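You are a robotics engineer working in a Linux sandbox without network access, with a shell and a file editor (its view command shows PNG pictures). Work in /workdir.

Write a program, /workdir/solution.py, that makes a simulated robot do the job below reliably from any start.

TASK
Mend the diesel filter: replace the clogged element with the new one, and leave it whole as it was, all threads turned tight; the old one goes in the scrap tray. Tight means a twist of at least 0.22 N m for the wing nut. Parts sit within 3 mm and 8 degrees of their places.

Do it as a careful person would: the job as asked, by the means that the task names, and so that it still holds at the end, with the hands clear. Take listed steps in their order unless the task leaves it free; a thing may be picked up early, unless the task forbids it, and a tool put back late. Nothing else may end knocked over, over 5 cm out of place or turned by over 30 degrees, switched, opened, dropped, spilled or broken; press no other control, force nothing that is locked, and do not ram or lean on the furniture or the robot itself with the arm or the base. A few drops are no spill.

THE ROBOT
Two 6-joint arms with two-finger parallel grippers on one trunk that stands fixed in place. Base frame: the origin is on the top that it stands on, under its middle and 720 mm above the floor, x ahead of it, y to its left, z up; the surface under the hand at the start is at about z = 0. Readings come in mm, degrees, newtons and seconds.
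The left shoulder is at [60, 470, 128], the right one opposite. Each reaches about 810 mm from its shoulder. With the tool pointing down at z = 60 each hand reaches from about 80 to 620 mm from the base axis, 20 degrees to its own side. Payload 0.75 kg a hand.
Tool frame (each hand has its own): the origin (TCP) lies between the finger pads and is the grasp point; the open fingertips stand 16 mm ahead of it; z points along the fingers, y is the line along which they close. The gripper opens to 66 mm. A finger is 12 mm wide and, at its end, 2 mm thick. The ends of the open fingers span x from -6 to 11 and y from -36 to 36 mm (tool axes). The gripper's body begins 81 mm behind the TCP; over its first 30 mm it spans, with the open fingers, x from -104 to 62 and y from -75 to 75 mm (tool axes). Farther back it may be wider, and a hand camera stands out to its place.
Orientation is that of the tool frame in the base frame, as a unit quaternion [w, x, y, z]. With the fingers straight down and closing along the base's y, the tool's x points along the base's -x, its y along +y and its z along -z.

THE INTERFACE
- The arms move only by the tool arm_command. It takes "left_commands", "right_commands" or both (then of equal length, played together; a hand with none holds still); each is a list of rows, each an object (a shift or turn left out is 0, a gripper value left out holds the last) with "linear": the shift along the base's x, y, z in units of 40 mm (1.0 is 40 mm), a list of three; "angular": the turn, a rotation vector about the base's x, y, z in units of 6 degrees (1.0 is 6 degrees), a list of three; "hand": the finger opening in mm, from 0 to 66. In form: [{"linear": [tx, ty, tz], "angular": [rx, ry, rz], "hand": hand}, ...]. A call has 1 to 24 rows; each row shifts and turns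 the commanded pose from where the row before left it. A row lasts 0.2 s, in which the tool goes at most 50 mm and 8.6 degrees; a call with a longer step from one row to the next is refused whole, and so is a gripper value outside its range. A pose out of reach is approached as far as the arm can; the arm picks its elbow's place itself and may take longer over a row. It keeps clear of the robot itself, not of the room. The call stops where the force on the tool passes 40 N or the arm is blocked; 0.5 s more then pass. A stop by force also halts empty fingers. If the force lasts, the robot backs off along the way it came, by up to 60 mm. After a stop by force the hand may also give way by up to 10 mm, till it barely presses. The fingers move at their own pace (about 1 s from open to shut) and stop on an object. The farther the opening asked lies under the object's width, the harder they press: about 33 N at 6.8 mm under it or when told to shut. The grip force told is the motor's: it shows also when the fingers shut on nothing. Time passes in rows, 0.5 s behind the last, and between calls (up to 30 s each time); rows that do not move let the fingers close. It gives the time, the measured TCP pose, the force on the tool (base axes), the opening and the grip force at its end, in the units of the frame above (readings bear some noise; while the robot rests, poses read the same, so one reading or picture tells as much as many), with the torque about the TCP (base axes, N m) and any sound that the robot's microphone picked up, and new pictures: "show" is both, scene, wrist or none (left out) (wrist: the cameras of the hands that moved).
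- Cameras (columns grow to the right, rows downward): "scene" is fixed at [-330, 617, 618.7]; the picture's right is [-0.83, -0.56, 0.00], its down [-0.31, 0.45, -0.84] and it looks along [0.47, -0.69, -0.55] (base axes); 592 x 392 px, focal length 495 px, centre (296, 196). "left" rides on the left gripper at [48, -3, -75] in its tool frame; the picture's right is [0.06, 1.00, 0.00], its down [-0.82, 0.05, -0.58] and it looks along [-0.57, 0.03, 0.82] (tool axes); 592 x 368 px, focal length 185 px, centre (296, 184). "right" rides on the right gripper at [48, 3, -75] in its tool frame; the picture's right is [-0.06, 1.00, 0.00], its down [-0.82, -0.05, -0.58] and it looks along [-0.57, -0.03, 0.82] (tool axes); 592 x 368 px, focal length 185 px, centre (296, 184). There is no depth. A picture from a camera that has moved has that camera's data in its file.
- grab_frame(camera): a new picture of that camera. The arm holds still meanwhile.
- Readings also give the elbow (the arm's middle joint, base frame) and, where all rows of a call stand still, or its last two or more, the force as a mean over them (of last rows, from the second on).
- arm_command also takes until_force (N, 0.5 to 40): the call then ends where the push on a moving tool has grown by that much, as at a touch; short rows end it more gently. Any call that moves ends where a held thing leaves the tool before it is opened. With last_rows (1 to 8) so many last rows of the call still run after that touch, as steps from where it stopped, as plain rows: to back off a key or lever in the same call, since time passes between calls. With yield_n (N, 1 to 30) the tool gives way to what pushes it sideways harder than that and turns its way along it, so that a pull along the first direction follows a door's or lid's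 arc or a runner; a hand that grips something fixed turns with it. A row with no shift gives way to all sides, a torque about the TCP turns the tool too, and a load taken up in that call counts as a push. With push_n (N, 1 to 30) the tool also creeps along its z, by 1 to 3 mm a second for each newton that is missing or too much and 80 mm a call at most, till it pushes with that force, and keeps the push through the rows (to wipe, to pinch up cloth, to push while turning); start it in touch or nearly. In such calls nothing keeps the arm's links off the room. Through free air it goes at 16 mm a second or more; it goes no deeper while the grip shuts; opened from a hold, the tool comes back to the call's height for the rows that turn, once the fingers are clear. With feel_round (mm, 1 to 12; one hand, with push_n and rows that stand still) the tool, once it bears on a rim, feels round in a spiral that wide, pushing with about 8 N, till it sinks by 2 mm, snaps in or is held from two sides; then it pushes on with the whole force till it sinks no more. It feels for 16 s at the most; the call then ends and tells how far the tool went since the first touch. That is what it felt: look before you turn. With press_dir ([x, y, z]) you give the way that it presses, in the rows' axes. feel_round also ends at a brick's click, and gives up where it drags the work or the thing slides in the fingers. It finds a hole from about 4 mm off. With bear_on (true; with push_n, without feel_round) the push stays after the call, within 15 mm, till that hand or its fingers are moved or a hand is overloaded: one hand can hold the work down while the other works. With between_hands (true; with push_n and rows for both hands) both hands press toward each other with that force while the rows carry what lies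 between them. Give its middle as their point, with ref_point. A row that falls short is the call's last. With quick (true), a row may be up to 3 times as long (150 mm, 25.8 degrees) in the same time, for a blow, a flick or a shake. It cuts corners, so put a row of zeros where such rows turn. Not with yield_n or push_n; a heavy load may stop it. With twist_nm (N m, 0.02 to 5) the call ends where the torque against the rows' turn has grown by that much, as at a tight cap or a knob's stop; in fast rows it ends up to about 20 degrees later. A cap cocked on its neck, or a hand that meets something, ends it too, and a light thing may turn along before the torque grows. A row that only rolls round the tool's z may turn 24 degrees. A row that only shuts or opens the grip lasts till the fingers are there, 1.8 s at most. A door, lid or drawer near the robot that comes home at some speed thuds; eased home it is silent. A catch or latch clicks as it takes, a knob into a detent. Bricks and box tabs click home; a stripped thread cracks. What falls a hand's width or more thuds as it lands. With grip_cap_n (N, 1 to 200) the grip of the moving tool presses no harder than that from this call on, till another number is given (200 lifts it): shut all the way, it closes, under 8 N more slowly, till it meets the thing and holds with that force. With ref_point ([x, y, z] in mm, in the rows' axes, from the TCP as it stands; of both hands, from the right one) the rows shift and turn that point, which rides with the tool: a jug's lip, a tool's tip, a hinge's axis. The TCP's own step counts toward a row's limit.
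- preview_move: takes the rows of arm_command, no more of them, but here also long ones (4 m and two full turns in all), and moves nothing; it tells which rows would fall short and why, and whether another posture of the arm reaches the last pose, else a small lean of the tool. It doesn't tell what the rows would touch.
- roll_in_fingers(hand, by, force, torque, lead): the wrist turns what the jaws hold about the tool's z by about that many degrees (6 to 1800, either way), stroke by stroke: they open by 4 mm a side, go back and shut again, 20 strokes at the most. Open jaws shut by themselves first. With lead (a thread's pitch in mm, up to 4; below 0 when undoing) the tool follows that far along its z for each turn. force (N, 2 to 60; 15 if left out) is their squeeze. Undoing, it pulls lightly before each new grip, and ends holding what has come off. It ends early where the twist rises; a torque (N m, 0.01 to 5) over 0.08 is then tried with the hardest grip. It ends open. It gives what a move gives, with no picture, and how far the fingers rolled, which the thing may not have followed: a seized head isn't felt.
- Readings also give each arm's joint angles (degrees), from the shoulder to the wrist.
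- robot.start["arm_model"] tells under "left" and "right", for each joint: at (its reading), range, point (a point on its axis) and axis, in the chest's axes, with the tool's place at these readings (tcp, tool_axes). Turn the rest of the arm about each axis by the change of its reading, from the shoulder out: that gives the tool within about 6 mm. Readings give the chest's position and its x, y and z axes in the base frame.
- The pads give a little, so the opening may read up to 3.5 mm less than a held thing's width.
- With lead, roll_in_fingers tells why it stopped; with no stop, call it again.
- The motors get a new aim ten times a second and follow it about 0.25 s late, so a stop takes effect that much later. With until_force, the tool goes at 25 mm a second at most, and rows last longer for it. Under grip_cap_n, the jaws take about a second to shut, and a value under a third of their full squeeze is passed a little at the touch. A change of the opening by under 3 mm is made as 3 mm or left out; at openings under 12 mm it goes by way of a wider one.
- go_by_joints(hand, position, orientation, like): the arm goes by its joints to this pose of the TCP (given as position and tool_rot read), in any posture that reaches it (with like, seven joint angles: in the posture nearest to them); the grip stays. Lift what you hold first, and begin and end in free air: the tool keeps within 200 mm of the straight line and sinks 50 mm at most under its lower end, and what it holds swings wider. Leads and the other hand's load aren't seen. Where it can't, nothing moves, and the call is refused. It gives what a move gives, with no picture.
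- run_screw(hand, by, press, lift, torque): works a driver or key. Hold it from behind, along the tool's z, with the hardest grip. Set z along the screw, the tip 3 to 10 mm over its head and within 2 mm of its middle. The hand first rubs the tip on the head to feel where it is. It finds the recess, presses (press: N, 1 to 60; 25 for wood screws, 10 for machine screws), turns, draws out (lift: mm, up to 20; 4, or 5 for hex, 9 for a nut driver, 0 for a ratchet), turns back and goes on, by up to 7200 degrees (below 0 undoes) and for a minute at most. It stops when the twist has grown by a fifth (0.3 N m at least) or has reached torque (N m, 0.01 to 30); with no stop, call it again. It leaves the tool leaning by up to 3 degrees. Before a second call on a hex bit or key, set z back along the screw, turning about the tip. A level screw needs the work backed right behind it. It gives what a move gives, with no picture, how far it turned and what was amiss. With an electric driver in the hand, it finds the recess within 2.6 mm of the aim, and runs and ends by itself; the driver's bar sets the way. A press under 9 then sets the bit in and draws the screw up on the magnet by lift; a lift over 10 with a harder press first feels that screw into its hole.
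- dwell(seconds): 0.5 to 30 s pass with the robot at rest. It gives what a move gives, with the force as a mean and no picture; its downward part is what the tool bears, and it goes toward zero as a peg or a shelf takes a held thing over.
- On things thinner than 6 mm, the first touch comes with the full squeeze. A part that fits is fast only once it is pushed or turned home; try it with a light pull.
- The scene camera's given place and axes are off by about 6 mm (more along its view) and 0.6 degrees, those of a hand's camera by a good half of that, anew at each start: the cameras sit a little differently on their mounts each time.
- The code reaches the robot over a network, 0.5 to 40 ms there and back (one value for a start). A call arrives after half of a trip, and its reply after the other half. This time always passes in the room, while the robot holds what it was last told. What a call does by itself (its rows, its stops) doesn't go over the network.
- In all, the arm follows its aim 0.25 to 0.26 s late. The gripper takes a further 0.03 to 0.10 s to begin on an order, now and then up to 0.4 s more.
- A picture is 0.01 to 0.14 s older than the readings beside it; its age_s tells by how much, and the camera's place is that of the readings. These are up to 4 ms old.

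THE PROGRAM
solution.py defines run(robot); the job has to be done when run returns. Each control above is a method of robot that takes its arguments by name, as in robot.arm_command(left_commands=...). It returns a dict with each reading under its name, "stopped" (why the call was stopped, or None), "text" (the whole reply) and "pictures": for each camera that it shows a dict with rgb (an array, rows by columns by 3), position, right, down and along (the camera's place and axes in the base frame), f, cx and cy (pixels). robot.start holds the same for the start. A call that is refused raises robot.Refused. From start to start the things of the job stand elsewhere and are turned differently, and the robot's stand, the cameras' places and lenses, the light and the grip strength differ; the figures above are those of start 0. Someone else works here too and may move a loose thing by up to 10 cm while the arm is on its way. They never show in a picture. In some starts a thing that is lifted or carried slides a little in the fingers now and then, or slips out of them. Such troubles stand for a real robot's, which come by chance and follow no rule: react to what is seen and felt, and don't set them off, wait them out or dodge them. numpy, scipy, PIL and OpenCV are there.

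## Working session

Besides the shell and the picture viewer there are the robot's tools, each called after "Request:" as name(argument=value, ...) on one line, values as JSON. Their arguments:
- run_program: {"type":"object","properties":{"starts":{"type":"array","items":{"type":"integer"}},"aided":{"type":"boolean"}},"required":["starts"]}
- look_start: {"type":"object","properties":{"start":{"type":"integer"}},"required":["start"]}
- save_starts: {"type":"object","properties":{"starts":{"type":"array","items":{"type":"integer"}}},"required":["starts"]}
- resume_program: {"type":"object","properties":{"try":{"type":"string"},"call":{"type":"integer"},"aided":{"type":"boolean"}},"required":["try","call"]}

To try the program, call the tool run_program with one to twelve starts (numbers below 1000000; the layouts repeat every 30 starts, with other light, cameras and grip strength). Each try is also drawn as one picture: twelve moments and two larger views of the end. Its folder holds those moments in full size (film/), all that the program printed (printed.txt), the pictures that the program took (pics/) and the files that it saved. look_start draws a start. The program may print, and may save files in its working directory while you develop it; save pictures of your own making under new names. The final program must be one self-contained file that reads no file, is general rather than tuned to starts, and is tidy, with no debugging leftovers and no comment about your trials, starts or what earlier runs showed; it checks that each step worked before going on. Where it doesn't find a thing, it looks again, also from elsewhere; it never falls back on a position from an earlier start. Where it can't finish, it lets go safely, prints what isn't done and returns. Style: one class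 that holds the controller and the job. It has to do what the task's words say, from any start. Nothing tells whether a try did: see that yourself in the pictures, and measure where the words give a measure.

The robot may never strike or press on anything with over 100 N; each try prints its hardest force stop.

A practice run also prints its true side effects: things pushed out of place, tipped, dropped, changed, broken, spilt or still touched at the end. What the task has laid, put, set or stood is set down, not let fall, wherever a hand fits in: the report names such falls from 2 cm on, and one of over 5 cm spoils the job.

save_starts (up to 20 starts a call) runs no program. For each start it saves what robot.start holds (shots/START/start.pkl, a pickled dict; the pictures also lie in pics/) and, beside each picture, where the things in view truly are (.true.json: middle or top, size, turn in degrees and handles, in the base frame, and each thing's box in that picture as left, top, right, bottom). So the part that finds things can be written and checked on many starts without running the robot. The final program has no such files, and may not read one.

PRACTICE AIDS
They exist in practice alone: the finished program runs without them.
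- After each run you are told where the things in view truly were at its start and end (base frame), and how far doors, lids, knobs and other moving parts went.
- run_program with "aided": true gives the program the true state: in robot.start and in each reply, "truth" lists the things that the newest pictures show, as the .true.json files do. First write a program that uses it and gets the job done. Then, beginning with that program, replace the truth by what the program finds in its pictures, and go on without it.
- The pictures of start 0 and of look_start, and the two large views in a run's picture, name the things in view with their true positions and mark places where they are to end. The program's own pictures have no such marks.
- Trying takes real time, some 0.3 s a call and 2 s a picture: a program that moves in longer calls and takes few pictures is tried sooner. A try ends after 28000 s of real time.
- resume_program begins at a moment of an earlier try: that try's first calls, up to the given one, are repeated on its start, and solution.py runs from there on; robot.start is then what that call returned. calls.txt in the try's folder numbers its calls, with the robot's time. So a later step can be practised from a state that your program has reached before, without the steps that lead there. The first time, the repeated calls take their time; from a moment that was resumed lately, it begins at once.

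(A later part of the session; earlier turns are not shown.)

View /tmp/m6.png

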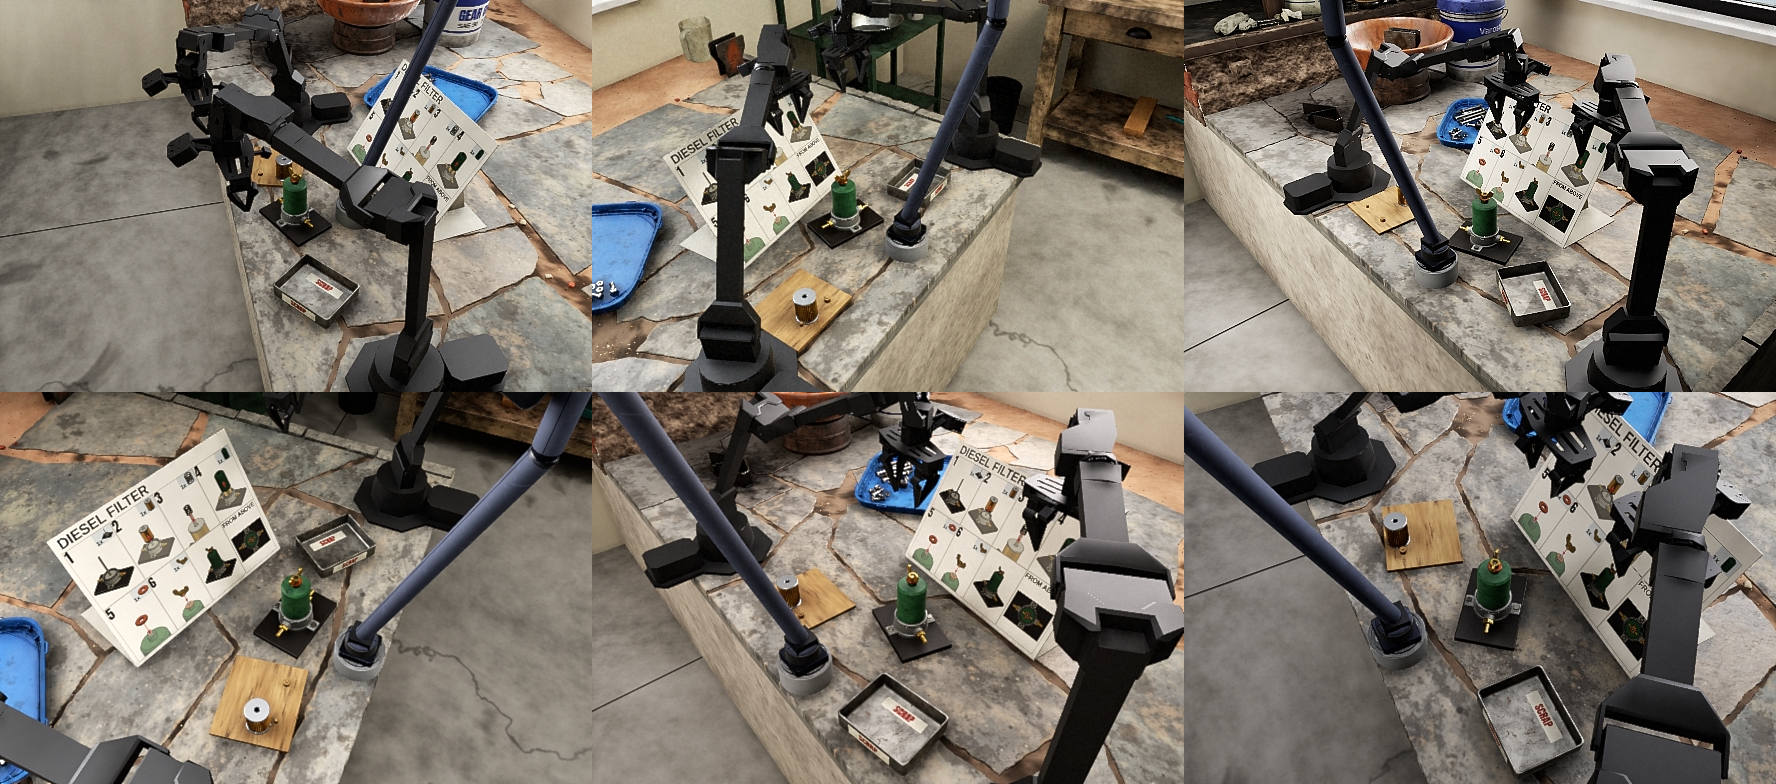

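View /tmp/m12.png

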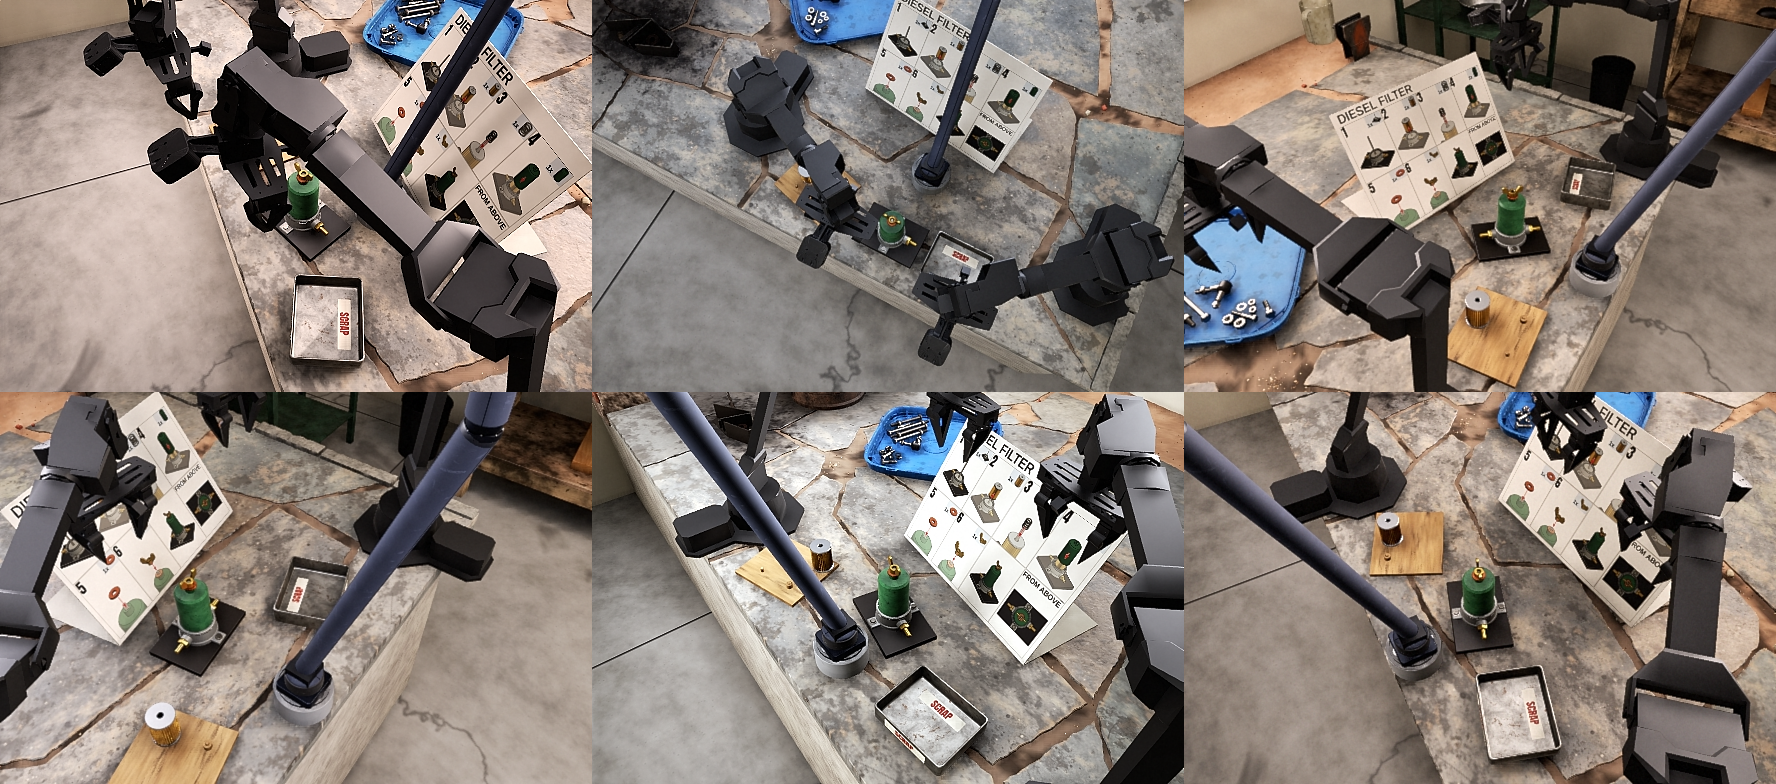

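View /tmp/m18.png

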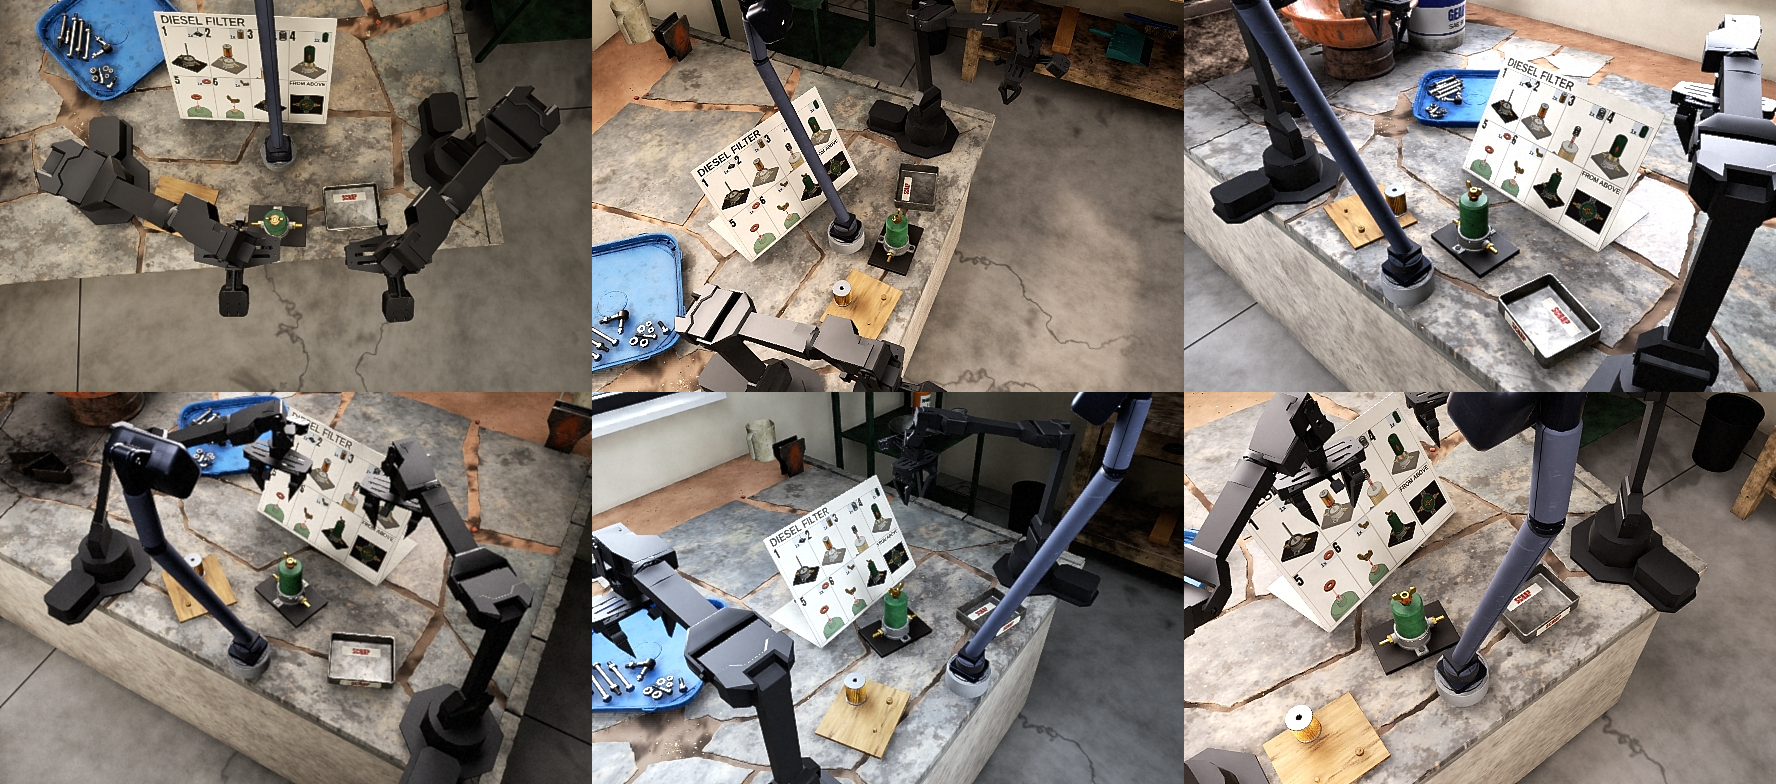

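View /tmp/m24.png

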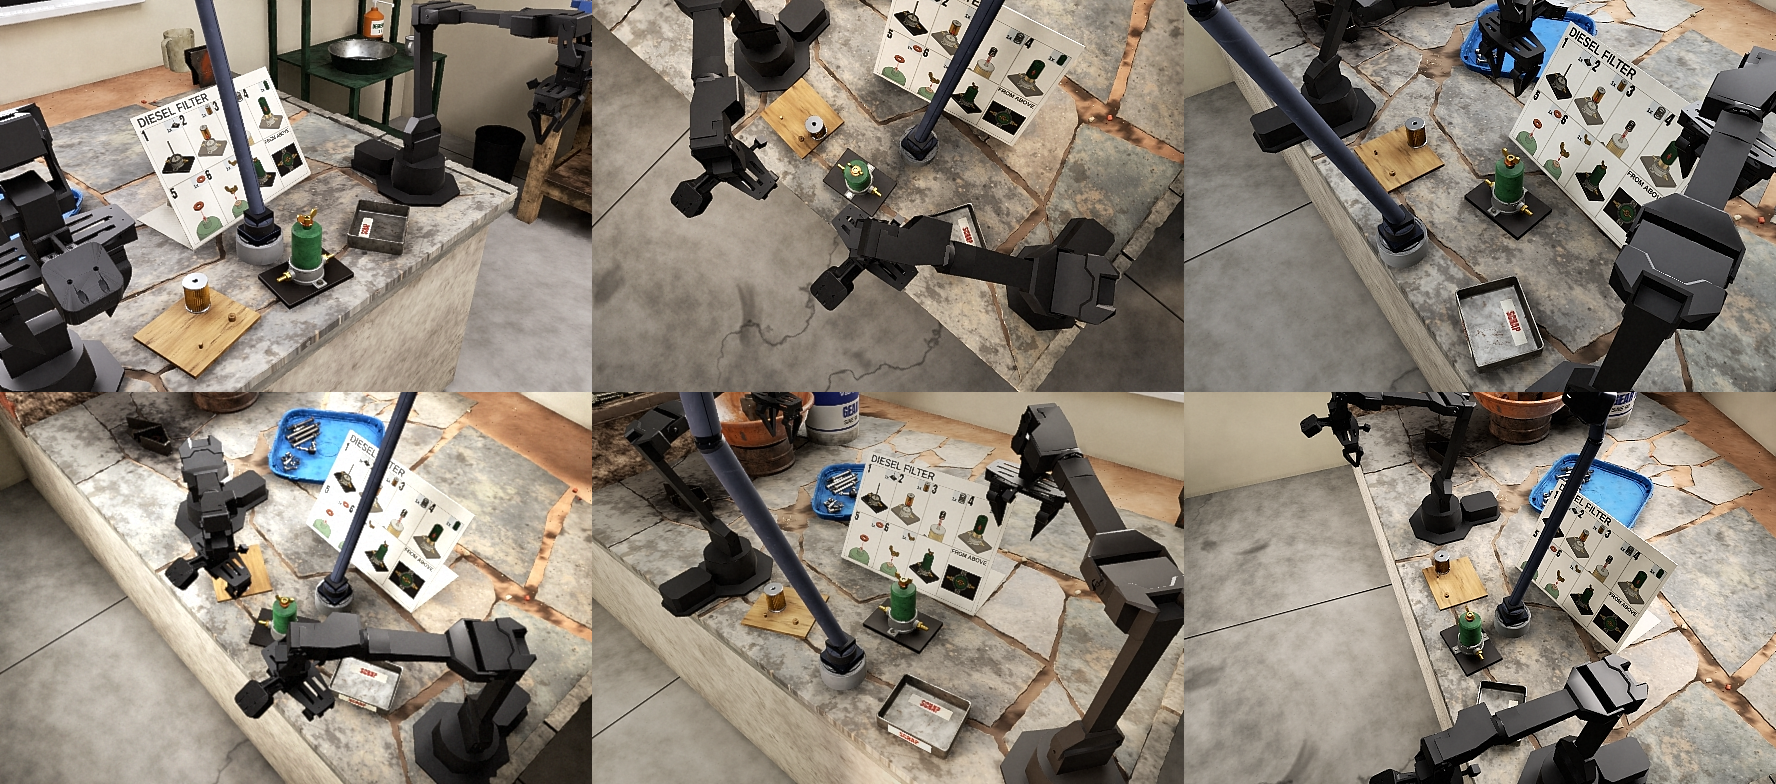

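```bash
mkdir -p /workdir/dev; cd /workdir; cat > dev/base.py <<'EOF'
import numpy as np, pickle, cv2
from scipy.spatial.transform import Rotation as Rot
np.set_printoptions(precision=2, suppress=True, linewidth=160)
DOWN = np.diag([-1.0, 1.0, -1.0])
def rz(a): return Rot.from_euler('z', a, degrees=True).as_matrix()
def ry(a): return Rot.from_euler('y', a, degrees=True).as_matrix()
def rx(a): return Rot.from_euler('x', a, degrees=True).as_matrix()
def q2m(q): return Rot.from_quat([q[1], q[2], q[3], q[0]]).as_matrix()
def rv(M): return np.degrees(Rot.from_matrix(M).as_rotvec())
class X:
    def __init__(s, robot):
        s.r = robot; s.last = robot.start; s.log = []; s.truth = {}
        s.note(robot.start, 'start')
    def note(s, o, tag=''):
        s.last = {**s.last, **o}
        for t in o.get('truth', []) or []:
            s.truth[t['name']] = t
        s.log.append((tag, o))
        return o
    def pos(s, h): return np.array(s.last[h + '_position'], float)
    def rot(s, h): return q2m(s.last[h + '_tool_rot'])
    def show(s, h, tag=''):
        l = s.last
        print(tag, 't', l['time_s'], h, s.pos(h), 'rot', rv(s.rot(h) @ DOWN.T), 'F', l[h + '_force'], 'T', l[h + '_ft_torque'], 'w', l[h + '_gripper_width'], l[h + '_gripper_force'], 'J', l[h+'_joint angles'], l.get('stopped'))
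    def rel(s, h, d=(0, 0, 0), w=(0, 0, 0), hand=None, step=30, astep=8, n=None, hold=0, tag='', **kw):
        d = np.array(d, float); w = np.array(w, float)
        n = n or int(max(1, np.ceil(np.linalg.norm(d) / step), np.ceil(np.linalg.norm(w) / astep)))
        rows = [dict(linear=list(d / n / 40), angular=list(w / n / 6)) for _ in range(n)] + [dict(linear=[0, 0, 0]) for _ in range(hold)]
        if hand is not None:
            for r in rows: r['hand'] = hand
        while rows:
            o = s.note(s.r.arm_command(**{h + '_commands': rows[:24]}, **kw), tag)
            rows = rows[24:]
            if o['stopped']: break
        return o
    def go(s, h, p, R=None, **kw):
        R = s.rot(h) if R is None else R
        return s.rel(h, np.array(p) - s.pos(h), rv(R @ s.rot(h).T), **kw)
    def pic(s, c, tag=''):
        return s.note(s.r.grab_frame(camera=c), tag)['pictures'][c]
    def save(s):
        pickle.dump(s.log, open('log.pkl', 'wb'))
EOF
cat > dev/e1.py <<'EOF'
def run(robot):
    x = X(robot)
    print(robot.start.get('truth'))
    c = np.array(x.truth['filter head']['centre'])
    x.rel('right', (0, -200, 30)); x.show('right')
    x.rel('left', (0, 0, 0), hold=2); x.show('left')
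    x.rel('left', (0, 0, 0), hold=2); x.show('left')
    o=x.go('left', [c[0], c[1], 260], DOWN); x.show('left'); print(o['text'])
    x.go('left', [c[0], c[1], 260], DOWN); x.show('left')
    x.go('left', [c[0], c[1], 260], DOWN); x.show('left')
    x.pic('left')
    x.go('left', [c[0], c[1], 190], DOWN); x.show('left')
    x.go('left', [c[0], c[1], 190], DOWN); x.show('left')
    x.pic('left'); x.pic('scene')
    for k in range(6):
        x.rel('left', (1, 0, 0)); x.show('left', '+x')
    for k in range(8):
        x.rel('left', (-1, 0, 0)); x.show('left', '-x')
    for k in range(6):
        x.rel('left', (0, 1, 0)); x.show('left', '+y')
    for k in range(8):
        x.rel('left', (0, -1, 0)); x.show('left', '-y')
    for k in range(8):
        x.rel('left', (0, 0, 1)); x.show('left', '+z')
    x.go('left', [c[0]+40, c[1]+80, 260], DOWN); x.show('left')
    x.go('left', [c[0]+100, c[1]+40, 230], ry(-20) @ DOWN); x.show('left')
    x.pic('left')
    x.go('left', [c[0]+100, c[1]-100, 230], ry(-20) @ DOWN); x.show('left')
    x.pic('left')
    x.go('left', [c[0], c[1]+100, 260], DOWN); x.show('left')
    b = np.array(x.truth['filter board']['centre'])
    x.go('left', [b[0]-20, b[1], 140], DOWN); x.show('left')
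    x.pic('left')
    x.go('left', [b[0]-40, b[1], 100], DOWN); x.show('left')
    x.pic('left')
    x.go('right', [c[0]+20, c[1]-200, 200], rz(90) @ DOWN); x.show('right')
    x.pic('right')
    x.go('right', [c[0], c[1]-100, 150], rz(90) @ry(-35) @ DOWN); x.show('right')
    x.pic('right'); x.pic('scene')
    x.save()
EOF
cat dev/base.py dev/e1.py > solution.py
```

```text
(no output)
```

Request:
run_program(starts=[0], aided=true)

```text
start 0: the program ran to its end; ended at 49 s after 62 calls; force stops 0; side effects: none; picture: runs/003_start0/film.png
truly, at the start (base frame, mm): filter head middle [153.0, 61.0, 72.0], turned -85.0 degrees; new element middle [90.0, 302.0, 39.0], turned -43.0 degrees; filter cover middle [153.0, 61.0, 87.0], turned -85.0 degrees; copper washer middle [153.0, 61.0, 135.0], turned -85.0 degrees; wing nut middle [153.0, 61.0, 147.0], turned -85.0 degrees; leaflet middle [401.0, 20.0, 133.0], turned -95.0 degrees; scrap tray middle [108.0, -226.0, 18.0], turned -114.0 degrees; filter board middle [79.0, 291.0, 11.0], turned -77.0 degrees; thick short bolt middle [452.0, 469.0, 11.0], turned 67.0 degrees; thin short bolt middle [478.0, 505.0, 9.0], turned 105.0 degrees
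truly, at the end (base frame, mm): filter head middle [153.0, 61.0, 72.0], turned -85.0 degrees; new element middle [90.0, 302.0, 39.0], turned -43.0 degrees; filter cover middle [153.0, 61.0, 87.0], turned -85.0 degrees; copper washer middle [153.0, 61.0, 135.0], turned -85.0 degrees; wing nut middle [153.0, 61.0, 147.0], turned -85.0 degrees; filter board middle [79.0, 291.0, 11.0], turned -77.0 degrees; scrap tray middle [108.0, -226.0, 18.0], turned -114.0 degrees; leaflet middle [401.0, 20.0, 133.0], turned -95.0 degrees
 6.2, -2.6] T [-0.17, 0.0, 0.0] w 66.0 0.0 J [77.3, 10.6, 0.0, 82.6, -0.1, 85.9, 77.3] None
+z t 30.9 left [151.4  63.6 197. ] rot [-0.92 -0.34  0.  ] F [-1.2, 6.4, -2.8] T [-0.12, 0.0, -0.03] w 66.0 0.1 J [77.4, 10.6, 0.0, 82.4, -0.1, 86.1, 77.4] None
+z t 31.6 left [151.4  63.5 197.8] rot [-0.92 -0.34  0.11] F [-0.5, 6.7, -1.9] T [-0.17, 0.0, -0.01] w 66.0 0.1 J [77.4, 10.6, 0.0, 82.1, -0.1, 86.4, 77.4] None
+z t 32.3 left [150.9  63.4 198.4] rot [-0.8  -0.34  0.  ] F [-1.2, 4.1, -2.3] T [-0.17, 0.0, 0.0] w 66.0 0.1 J [77.5, 10.6, 0.0, 82.0, -0.1, 86.5, 77.4] None
+z t 33.0 left [150.6  63.8 199.2] rot [-0.69 -0.34  0.  ] F [-1.1, 6.1, -3.1] T [-0.18, -0.01, 0.02] w 66.0 0.0 J [77.5, 10.6, 0.0, 81.9, -0.1, 86.7, 77.4] None
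+z t 33.7 left [150.6  64.  199.6] rot [-0.69 -0.34  0.  ] F [-1.2, 5.4, -3.0] T [-0.15, -0.02, 0.0] w 66.0 0.0 J [77.5, 10.6, 0.0, 81.8, -0.1, 86.8, 77.4] None
+z t 34.4 left [150.8  63.8 200.4] rot [-0.57 -0.34  0.  ] F [-0.1, 5.0, -1.8] T [-0.19, 0.01, 0.03] w 66.0 0.0 J [77.5, 10.6, 0.0, 81.6, -0.1, 87.1, 77.4] None
+z t 35.2 left [150.7  63.3 201.7] rot [-0.8  -0.34  0.  ] F [-1.2, 4.5, -2.5] T [-0.18, 0.01, 0.01] w 66.0 0.0 J [77.5, 10.6, 0.0, 81.3, -0.1, 87.2, 77.4] None
 t 36.5 left [192.1 136.6 256.9] rot [0.69 0.23 0.57] F [0.9, -4.1, -0.1] T [-0.13, -0.01, -0.02] w 66.0 0.1 J [68.4, 0.6, 0.0, 83.8, 0.0, 96.4, 68.9] None
 t 37.6 left [253.1 103.2 237.9] rot [ -0.81 -19.81  -0.46] F [0.2, 0.4, 2.4] T [0.07, 0.07, 0.06] w 66.0 0.1 J [71.0, 4.9, 0.0, 84.4, -18.4, 83.6, 71.4] None
 t 39.2 left [254.3 -38.1 224.4] rot [  0.12 -20.28  -0.23] F [-2.2, 10.8, -3.8] T [-0.16, 0.02, -0.05] w 66.0 0.1 J [76.2, 39.8, 0.0, 32.5, -20.1, 102.0, 70.8] None
 t 41.4 left [153.8 156.  260.5] rot [ 0.34 -0.46  0.11] F [1.3, -4.9, 2.0] T [-0.15, -0.11, 0.0] w 66.0 0.0 J [73.6, -5.6, 0.0, 90.4, -0.4, 95.5, 73.6] None
 t 43.3 left [ 60.1 295.1 147.2] rot [-0.23 -0.11  0.34] F [0.6, -3.2, 2.0] T [0.15, -0.02, 0.02] w 66.0 0.1 J [90.1, -34.2, 0.0, 136.3, -0.1, 77.7, 90.3] None
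 t 44.2 left [ 39. 293. 101.] rot [-0.57 -0.11 -0.23] F [0.5, -0.4, 2.8] T [0.11, -0.04, 0.01] w 66.0 0.0 J [96.8, -30.4, 0.0, 143.2, -0.1, 66.5, 96.6] None
 t 47.1 right [ 174.2 -142.4  203.3] rot [ 0.89  0.13 89.67] F [0.2, 0.4, 2.4] T [-0.16, 0.04, 0.01] w 66.0 0.0 J [70.4, -2.3, 0.0, 97.5, 0.8, 84.6, -19.5] None
 t 48.6 right [152.3 -38.4 149.8] rot [ 26.84 -27.22  87.6 ] F [0.4, 0.5, 2.2] T [-0.09, -0.01, -0.01] w 66.0 0.0 J [73.9, -1.0, 0.0, 113.4, 15.7, 35.3, -27.1] None
```

```bash
cd /workdir/runs/003_start0; ls . pics film; cut -c1-230 printed.txt | sed -n 2,60p; head -5 calls.txt
```

```text
.:
calls.txt
film
film.png
log.pkl
pics
printed.txt
solution.py

film:
00_0s.png
01_6s.png
02_9s.png
03_14s.png
04_19s.png
05_25s.png
06_31s.png
07_36s.png
08_43s.png
09_49s.png
10_49s.png
11_49s.png

pics:
000_left.json
000_left.png
000_right.json
000_right.png
000_scene.json
000_scene.png
008_left.json
008_left.png
011_left.json
011_left.png
012_scene.json
012_scene.png
056_left.json
056_left.png
058_left.json
058_left.png
062_left.json
062_left.png
064_left.json
064_left.png
066_right.json
066_right.png
069_right.json
069_right.png
070_scene.json
070_scene.png
 t 2.0 right [ 284.5 -258.7  303.6] rot [-0.34  0.57  0.23] F [4.4, 3.1, 2.7] T [0.15, -0.1, 0.0] w 66.0 0.0 J [43.2, -7.7, 0.0, 84.2, 0.2, 104.2, 43.0] None
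 t 3.1 left [296.9 192.6 271.7] rot [ 0.57  0.46 -0.23] F [-1.4, 1.2, -0.2] T [-0.03, -0.06, 0.05] w 66.0 0.1 J [49.5, 2.2, 0.0, 78.9, 0.0, 99.6, 49.3] None
 t 4.2 left [296.9 192.6 271.7] rot [ 0.57  0.46 -0.23] F [0.4, 0.3, -1.0] T [0.0, -0.04, 0.03] w 66.0 0.1 J [49.5, 2.2, 0.0, 78.9, 0.0, 99.7, 49.3] None
 t 6.1 left [152.2  61.8 259.5] rot [ 0.46 -0.23 -0.11] F [-1.9, 5.5, -3.2] T [-0.18, 0.02, -0.04] w 66.0 0.0 J [77.4, 12.8, 0.0, 67.3, -0.2, 100.3, 77.2] None
time_s: 6.1
left_position: [152.2, 61.8, 259.5]
left_tool_rot: [0.002, 0.001, 1.0, 0.004]
left_force: [-1.9, 5.5, -3.2]
left_ft_torque: [-0.18, 0.02, -0.04]
left_gripper_width: 66.0
left_gripper_force: 0.0
left_joint angles: [77.4, 12.8, 0.0, 67.3, -0.2, 100.3, 77.2]
left_elbow: [87.2, 349.0, 407.0]
right_position: [283.8, -259.2, 303.1]
right_tool_rot: [-0.006, -0.002, 1.0, -0.004]
right_force: [2.8, 2.6, 1.7]
right_ft_torque: [0.11, -0.06, 0.03]
right_gripper_width: 66.0
right_gripper_force: 0.0
right_joint angles: [43.2, -7.8, 0.0, 84.4, 0.2, 104.2, 43.0]
right_elbow: [73.0, -456.9, 433.0]
left joints allow a turn about the tool's z of: [250.0, -90.0]
chest position: [0.1, 0.1, 128.1]
chest axes: [[1.0, 0.0, 0.0], [0.0, 1.0, 0.0], [0.0, 0.0, 1.0]]
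 t 6.8 left [152.5  60.2 259.8] rot [ 0.11 -0.23  0.  ] F [-0.2, -0.7, 0.2] T [0.13, 0.1, -0.01] w 66.0 0.0 J [77.4, 12.9, 0.0, 67.1, -0.2, 100.1, 77.2] None
 t 7.5 left [152.9  60.2 259.8] rot [ 0.    0.11 -0.11] F [-0.1, -0.6, 0.4] T [0.16, 0.0, 0.03] w 66.0 0.0 J [77.2, 12.9, 0.0, 67.1, 0.1, 100.1, 77.1] None
 t 8.7 left [153.8  59.7 185.6] rot [0.46 0.34 0.  ] F [1.6, -6.8, 1.6] T [0.11, 0.04, -0.02] w 66.0 0.0 J [77.0, 12.6, 0.0, 81.7, 0.2, 86.3, 77.0] None
 t 9.4 left [154.   61.  187.8] rot [0.11 0.11 0.  ] F [1.8, -6.7, 0.9] T [0.04, 0.08, 0.0] w 66.0 0.0 J [77.0, 12.1, 0.0, 82.0, 0.1, 86.1, 77.0] None
+x t 10.1 left [154.1  61.5 188.8] rot [0. 0. 0.] F [2.1, -6.8, 1.7] T [0.07, 0.08, 0.03] w 66.0 0.1 J [77.0, 11.8, 0.0, 82.2, 0.0, 86.0, 77.0] None
+x t 10.8 left [154.   61.6 188.8] rot [0. 0. 0.] F [2.3, -6.3, 1.6] T [0.1, 0.08, 0.01] w 66.0 0.1 J [77.0, 11.8, 0.0, 82.2, 0.0, 85.9, 77.0] None
+x t 11.6 left [154.   61.7 188.8] rot [0. 0. 0.] F [1.1, -7.2, 1.5] T [0.1, 0.07, -0.01] w 66.0 0.0 J [77.0, 11.8, 0.0, 82.2, 0.0, 85.9, 77.0] None
+x t 12.3 left [155.6  62.1 188.6] rot [ 0.   -0.11  0.  ] F [1.5, -4.9, 0.9] T [0.12, 0.09, 0.0] w 66.0 0.1 J [76.8, 11.8, 0.0, 82.2, 0.0, 85.9, 76.8] None
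+x t 13.0 left [156.2  62.3 188.9] rot [ 0.   -0.11  0.  ] F [-0.2, -2.9, -1.4] T [-0.02, 0.02, 0.0] w 66.0 0.1 J [76.7, 11.8, 0.0, 82.3, 0.0, 85.9, 76.7] None
+x t 13.7 left [157.1  62.5 189. ] rot [-0.11 -0.11  0.  ] F [1.2, -3.9, -0.1] T [0.03, 0.06, 0.0] w 66.0 0.1 J [76.6, 11.8, 0.0, 82.3, 0.0, 85.9, 76.6] None
-x t 14.4 left [157.6  62.7 189.1] rot [-0.11 -0.11  0.  ] F [2.4, -5.4, 1.6] T [0.08, 0.03, 0.01] w 66.0 0.0 J [76.5, 11.7, 0.0, 82.3, 0.0, 85.9, 76.5] None
-x t 15.1 left [157.6  62.7 189.1] rot [-0.11 -0.11  0.  ] F [1.4, -4.5, 1.2] T [0.04, 0.02, -0.03] w 66.0 0.0 J [76.5, 11.7, 0.0, 82.3, 0.0, 85.9, 76.5] None
-x t 15.8 left [157.4  62.8 189.2] rot [-0.11 -0.11  0.  ] F [1.1, -5.8, 1.1] T [0.07, 0.04, 0.0] w 66.0 0.1 J [76.6, 11.7, 0.0, 82.3, 0.0, 85.9, 76.6] None
-x t 16.6 left [157.4  62.8 189.2] rot [-0.11 -0.11  0.  ] F [1.0, -6.7, 0.2] T [0.06, 0.1, 0.03] w 66.0 0.0 J [76.6, 11.7, 0.0, 82.3, 0.0, 85.9, 76.6] None
-x t 17.3 left [155.6  63.  188. ] rot [ 0.   -0.11  0.  ] F [1.8, -6.9, 1.6] T [0.11, 0.05, 0.0] w 66.0 0.0 J [76.8, 11.7, 0.0, 82.6, 0.0, 85.8, 76.8] None
-x t 18.0 left [154.4  62.8 187.9] rot [ 0.   -0.11  0.  ] F [0.9, -5.5, 0.6] T [0.14, 0.07, 0.0] w 66.0 0.1 J [77.0, 11.6, 0.0, 82.6, 0.0, 85.8, 76.9] None
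-x t 18.7 left [152.8  62.5 188. ] rot [ 0.   -0.11  0.  ] F [1.2, -6.6, 1.5] T [0.14, 0.06, -0.02] w 66.0 0.0 J [77.2, 11.6, 0.0, 82.6, 0.0, 85.8, 77.2] None
-x t 19.4 left [152.4  62.5 188. ] rot [ 0.   -0.11  0.  ] F [1.0, -5.4, -0.3] T [0.02, 0.08, -0.05] w 66.0 0.1 J [77.2, 11.6, 0.0, 82.6, 0.0, 85.8, 77.2] None
+y t 20.1 left [152.1  63.3 189.1] rot [-0.11 -0.11  0.  ] F [1.4, -6.1, 1.1] T [0.07, 0.07, 0.0] w 66.0 0.1 J [77.2, 11.3, 0.0, 82.8, 0.0, 85.8, 77.2] None
+y t 20.9 left [151.6  64.7 188. ] rot [ 0.   -0.11  0.  ] F [2.7, -7.5, 0.9] T [0.15, 0.08, 0.02] w 66.0 0.0 J [77.3, 11.2, 0.0, 83.2, 0.0, 85.6, 77.3] None
+y t 21.6 left [151.4  64.8 188.9] rot [-0.11 -0.11  0.  ] F [1.4, -6.4, 0.9] T [0.05, 0.05, 0.04] w 66.0 0.0 J [77.3, 11.0, 0.0, 83.3, 0.0, 85.6, 77.3] None
+y t 22.3 left [151.3  65.5 188.6] rot [ 0.   -0.11  0.  ] F [2.2, -6.9, 2.2] T [0.12, 0.06, 0.0] w 66.0 0.1 J [77.3, 11.0, 0.0, 83.4, 0.0, 85.6, 77.3] None
+y t 23.0 left [151.   67.  188.7] rot [ 0.   -0.11  0.  ] F [1.2, -7.0, 0.9] T [0.16, 0.07, -0.01] w 66.0 0.1 J [77.3, 10.7, 0.0, 83.8, 0.0, 85.6, 77.3] None
+y t 23.7 left [150.8  68.  188.9] rot [ 0.   -0.11  0.  ] F [1.4, -7.3, 1.9] T [0.16, 0.07, -0.02] w 66.0 0.0 J [77.3, 10.5, 0.0, 84.0, 0.0, 85.5, 77.3] None
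-y t 24.4 left [150.8  68.  188.9] rot [ 0.   -0.11  0.  ] F [0.9, -5.9, 0.9] T [0.11, 0.06, 0.02] w 66.0 0.0 J [77.3, 10.5, 0.0, 84.0, 0.0, 85.5, 77.3] None
-y t 25.1 left [150.8  68.1 189. ] rot [ 0.   -0.11  0.  ] F [0.5, -2.8, -0.2] T [0.0, 0.08, -0.02] w 66.0 0.0 J [77.3, 10.5, 0.0, 84.0, 0.0, 85.5, 77.3] None
-y t 25.9 left [150.8  68.  189.1] rot [ 0.   -0.11  0.  ] F [-0.5, -0.2, -1.2] T [0.08, 0.06, 0.02] w 66.0 0.0 J [77.3, 10.5, 0.0, 84.0, 0.0, 85.5, 77.3] None
-y t 26.6 left [150.8  67.9 189.4] rot [-0.11 -0.11  0.  ] F [-0.7, 1.8, -1.8] T [0.01, 0.03, 0.02] w 66.0 0.0 J [77.3, 10.5, 0.0, 84.0, 0.0, 85.5, 77.3] None
-y t 27.3 left [151.   67.  190.5] rot [-0.34 -0.23  0.  ] F [0.1, 3.1, -1.8] T [-0.09, 0.02, -0.05] w 66.0 0.0 J [77.3, 10.4, 0.0, 83.8, -0.1, 85.5, 77.3] None
-y t 28.0 left [151.2  66.  192. ] rot [-0.46 -0.23  0.  ] F [-1.1, 3.9, -2.1] T [-0.16, 0.03, -0.01] w 66.0 0.1 J [77.3, 10.4, 0.0, 83.5, -0.1, 85.5, 77.3] None
-y t 28.7 left [151.4  65.1 193. ] rot [-0.69 -0.34  0.  ] F [-1.4, 5.5, -2.0] T [-0.15, -0.01, 0.04] w 66.0 0.0 J [77.3, 10.5, 0.0, 83.3, -0.1, 85.5, 77.3] None
-y t 29.4 left [151.6  64.1 194.1] rot [-0.92 -0.34  0.  ] F [-1.6, 5.4, -2.3] T [-0.17, -0.01, 0.0] w 66.0 0.0 J [77.3, 10.5, 0.0, 82.9, -0.1, 85.6, 77.3] None
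+z t 30.1 left [151.5  63.7 196. ] rot [-0.92 -0.34  0.  ] F [-1.8, 6.2, -2.6] T [-0.17, 0.0, 0.0] w 66.0 0.0 J [77.3, 10.6, 0.0, 82.6, -0.1, 85.9, 77.3] None
+z t 30.9 left [151.4  63.6 197. ] rot [-0.92 -0.34  0.  ] F [-1.2, 6.4, -2.8] T [-0.12, 0.0, -0.03] w 66.0 0.1 J [77.4, 10.6, 0.0, 82.4, -0.1, 86.1, 77.4] None
+z t 31.6 left [151.4  63.5 197.8] rot [-0.92 -0.34  0.11] F [-0.5, 6.7, -1.9] T [-0.17, 0.0, -0.01] w 66.0 0.1 J [77.4, 10.6, 0.0, 82.1, -0.1, 86.4, 77.4] None
1 2.0 s arm_command
2 3.1 s arm_command
3 4.2 s arm_command
4 6.1 s arm_command
5 6.8 s arm_command
```

```bash
cd /workdir; cat > dev/mont.py <<'EOF'
import sys
from PIL import Image, ImageDraw
def mont(files, out, cols=3, scale=1.0, crop=None):
    ims=[Image.open(f).convert('RGB') for f in files]
    if crop: ims=[i.crop(crop) for i in ims]
    ims=[i.resize((int(i.width*scale),int(i.height*scale)),Image.BICUBIC) for i in ims]
    w=max(i.width for i in ims); h=max(i.height for i in ims)
    W=Image.new('RGB',(w*min(cols,len(ims)),h*((len(ims)+cols-1)//cols)))
    for k,i in enumerate(ims):
        ImageDraw.Draw(i).text((3,3),files[k].split('/')[-1],fill=(255,255,0))
        W.paste(i,((k%cols)*w,(k//cols)*h))
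    W.save(out)
if __name__=='__main__':
    import argparse
    a=argparse.ArgumentParser(); a.add_argument('files',nargs='+'); a.add_argument('-o',default='/tmp/m.png'); a.add_argument('-c',type=int,default=3); a.add_argument('-s',type=float,default=1); a.add_argument('--crop',default=None)
    a=a.parse_args(); mont(a.files,a.o,a.c,a.s,[int(v) for v in a.crop.split(',')] if a.crop else None)
EOF
cd runs/003_start0/pics; python3 /workdir/dev/mont.py 008_left.png 011_left.png 056_left.png 058_left.png 062_left.png 064_left.png 066_right.png 069_right.png 070_scene.png
```

```text
(no output)
```

View /tmp/m.png

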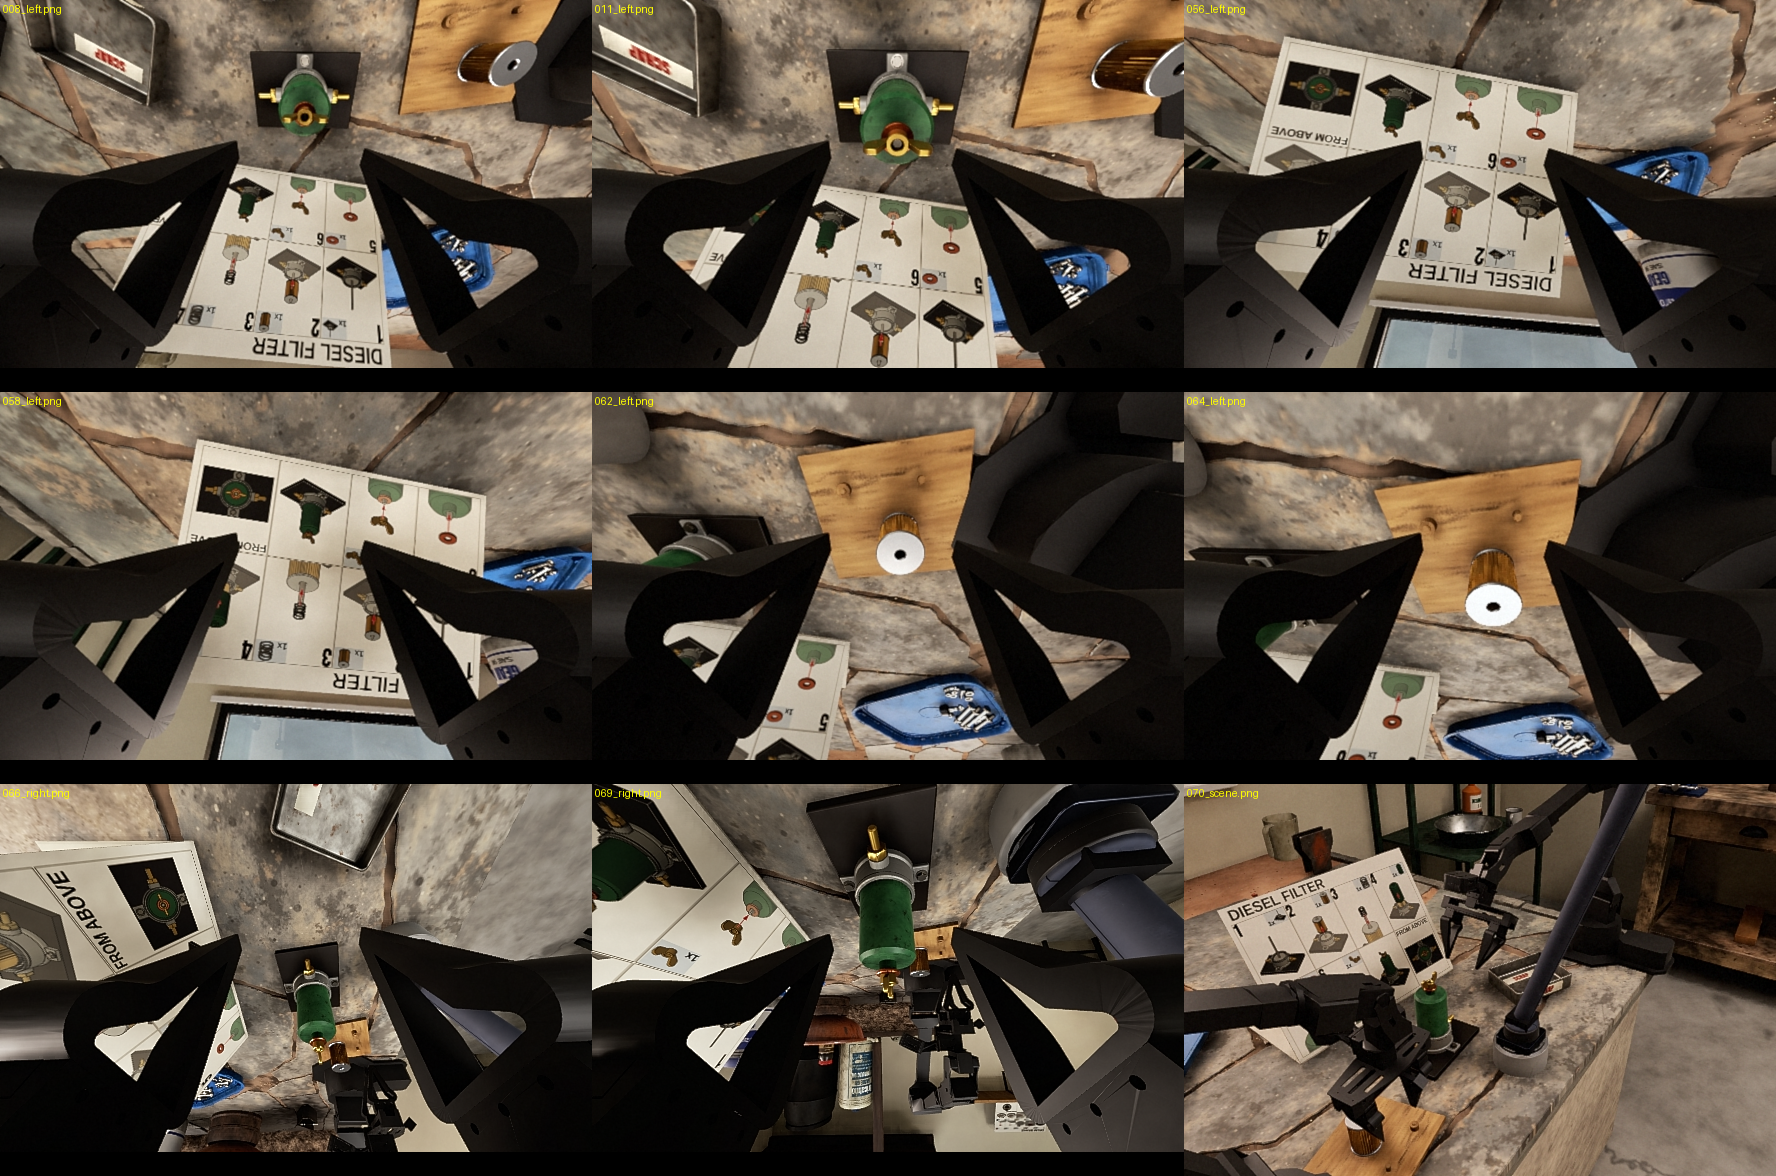

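```bash
cd /workdir/runs/003_start0/pics; python3 -c "
from PIL import Image
a=Image.open('011_left.png').crop((220,30,400,180)).resize((900,750),Image.BICUBIC).rotate(180)
b=Image.open('069_right.png').crop((210,40,390,230)).resize((720,760),Image.BICUBIC).rotate(180)
c=Image.open('056_left.png').crop((60,30,410,300)).resize((875,675),Image.BICUBIC).rotate(180)
d=Image.open('058_left.png').crop((170,40,490,300)).resize((800,650),Image.BICUBIC).rotate(180)
W=Image.new('RGB',(1700,1430)); W.paste(a,(0,0)); W.paste(b,(900,0)); W.paste(c,(0,755)); W.paste(d,(880,760)); W.save('/tmp/m.png')"
```

```text
(no output)
```

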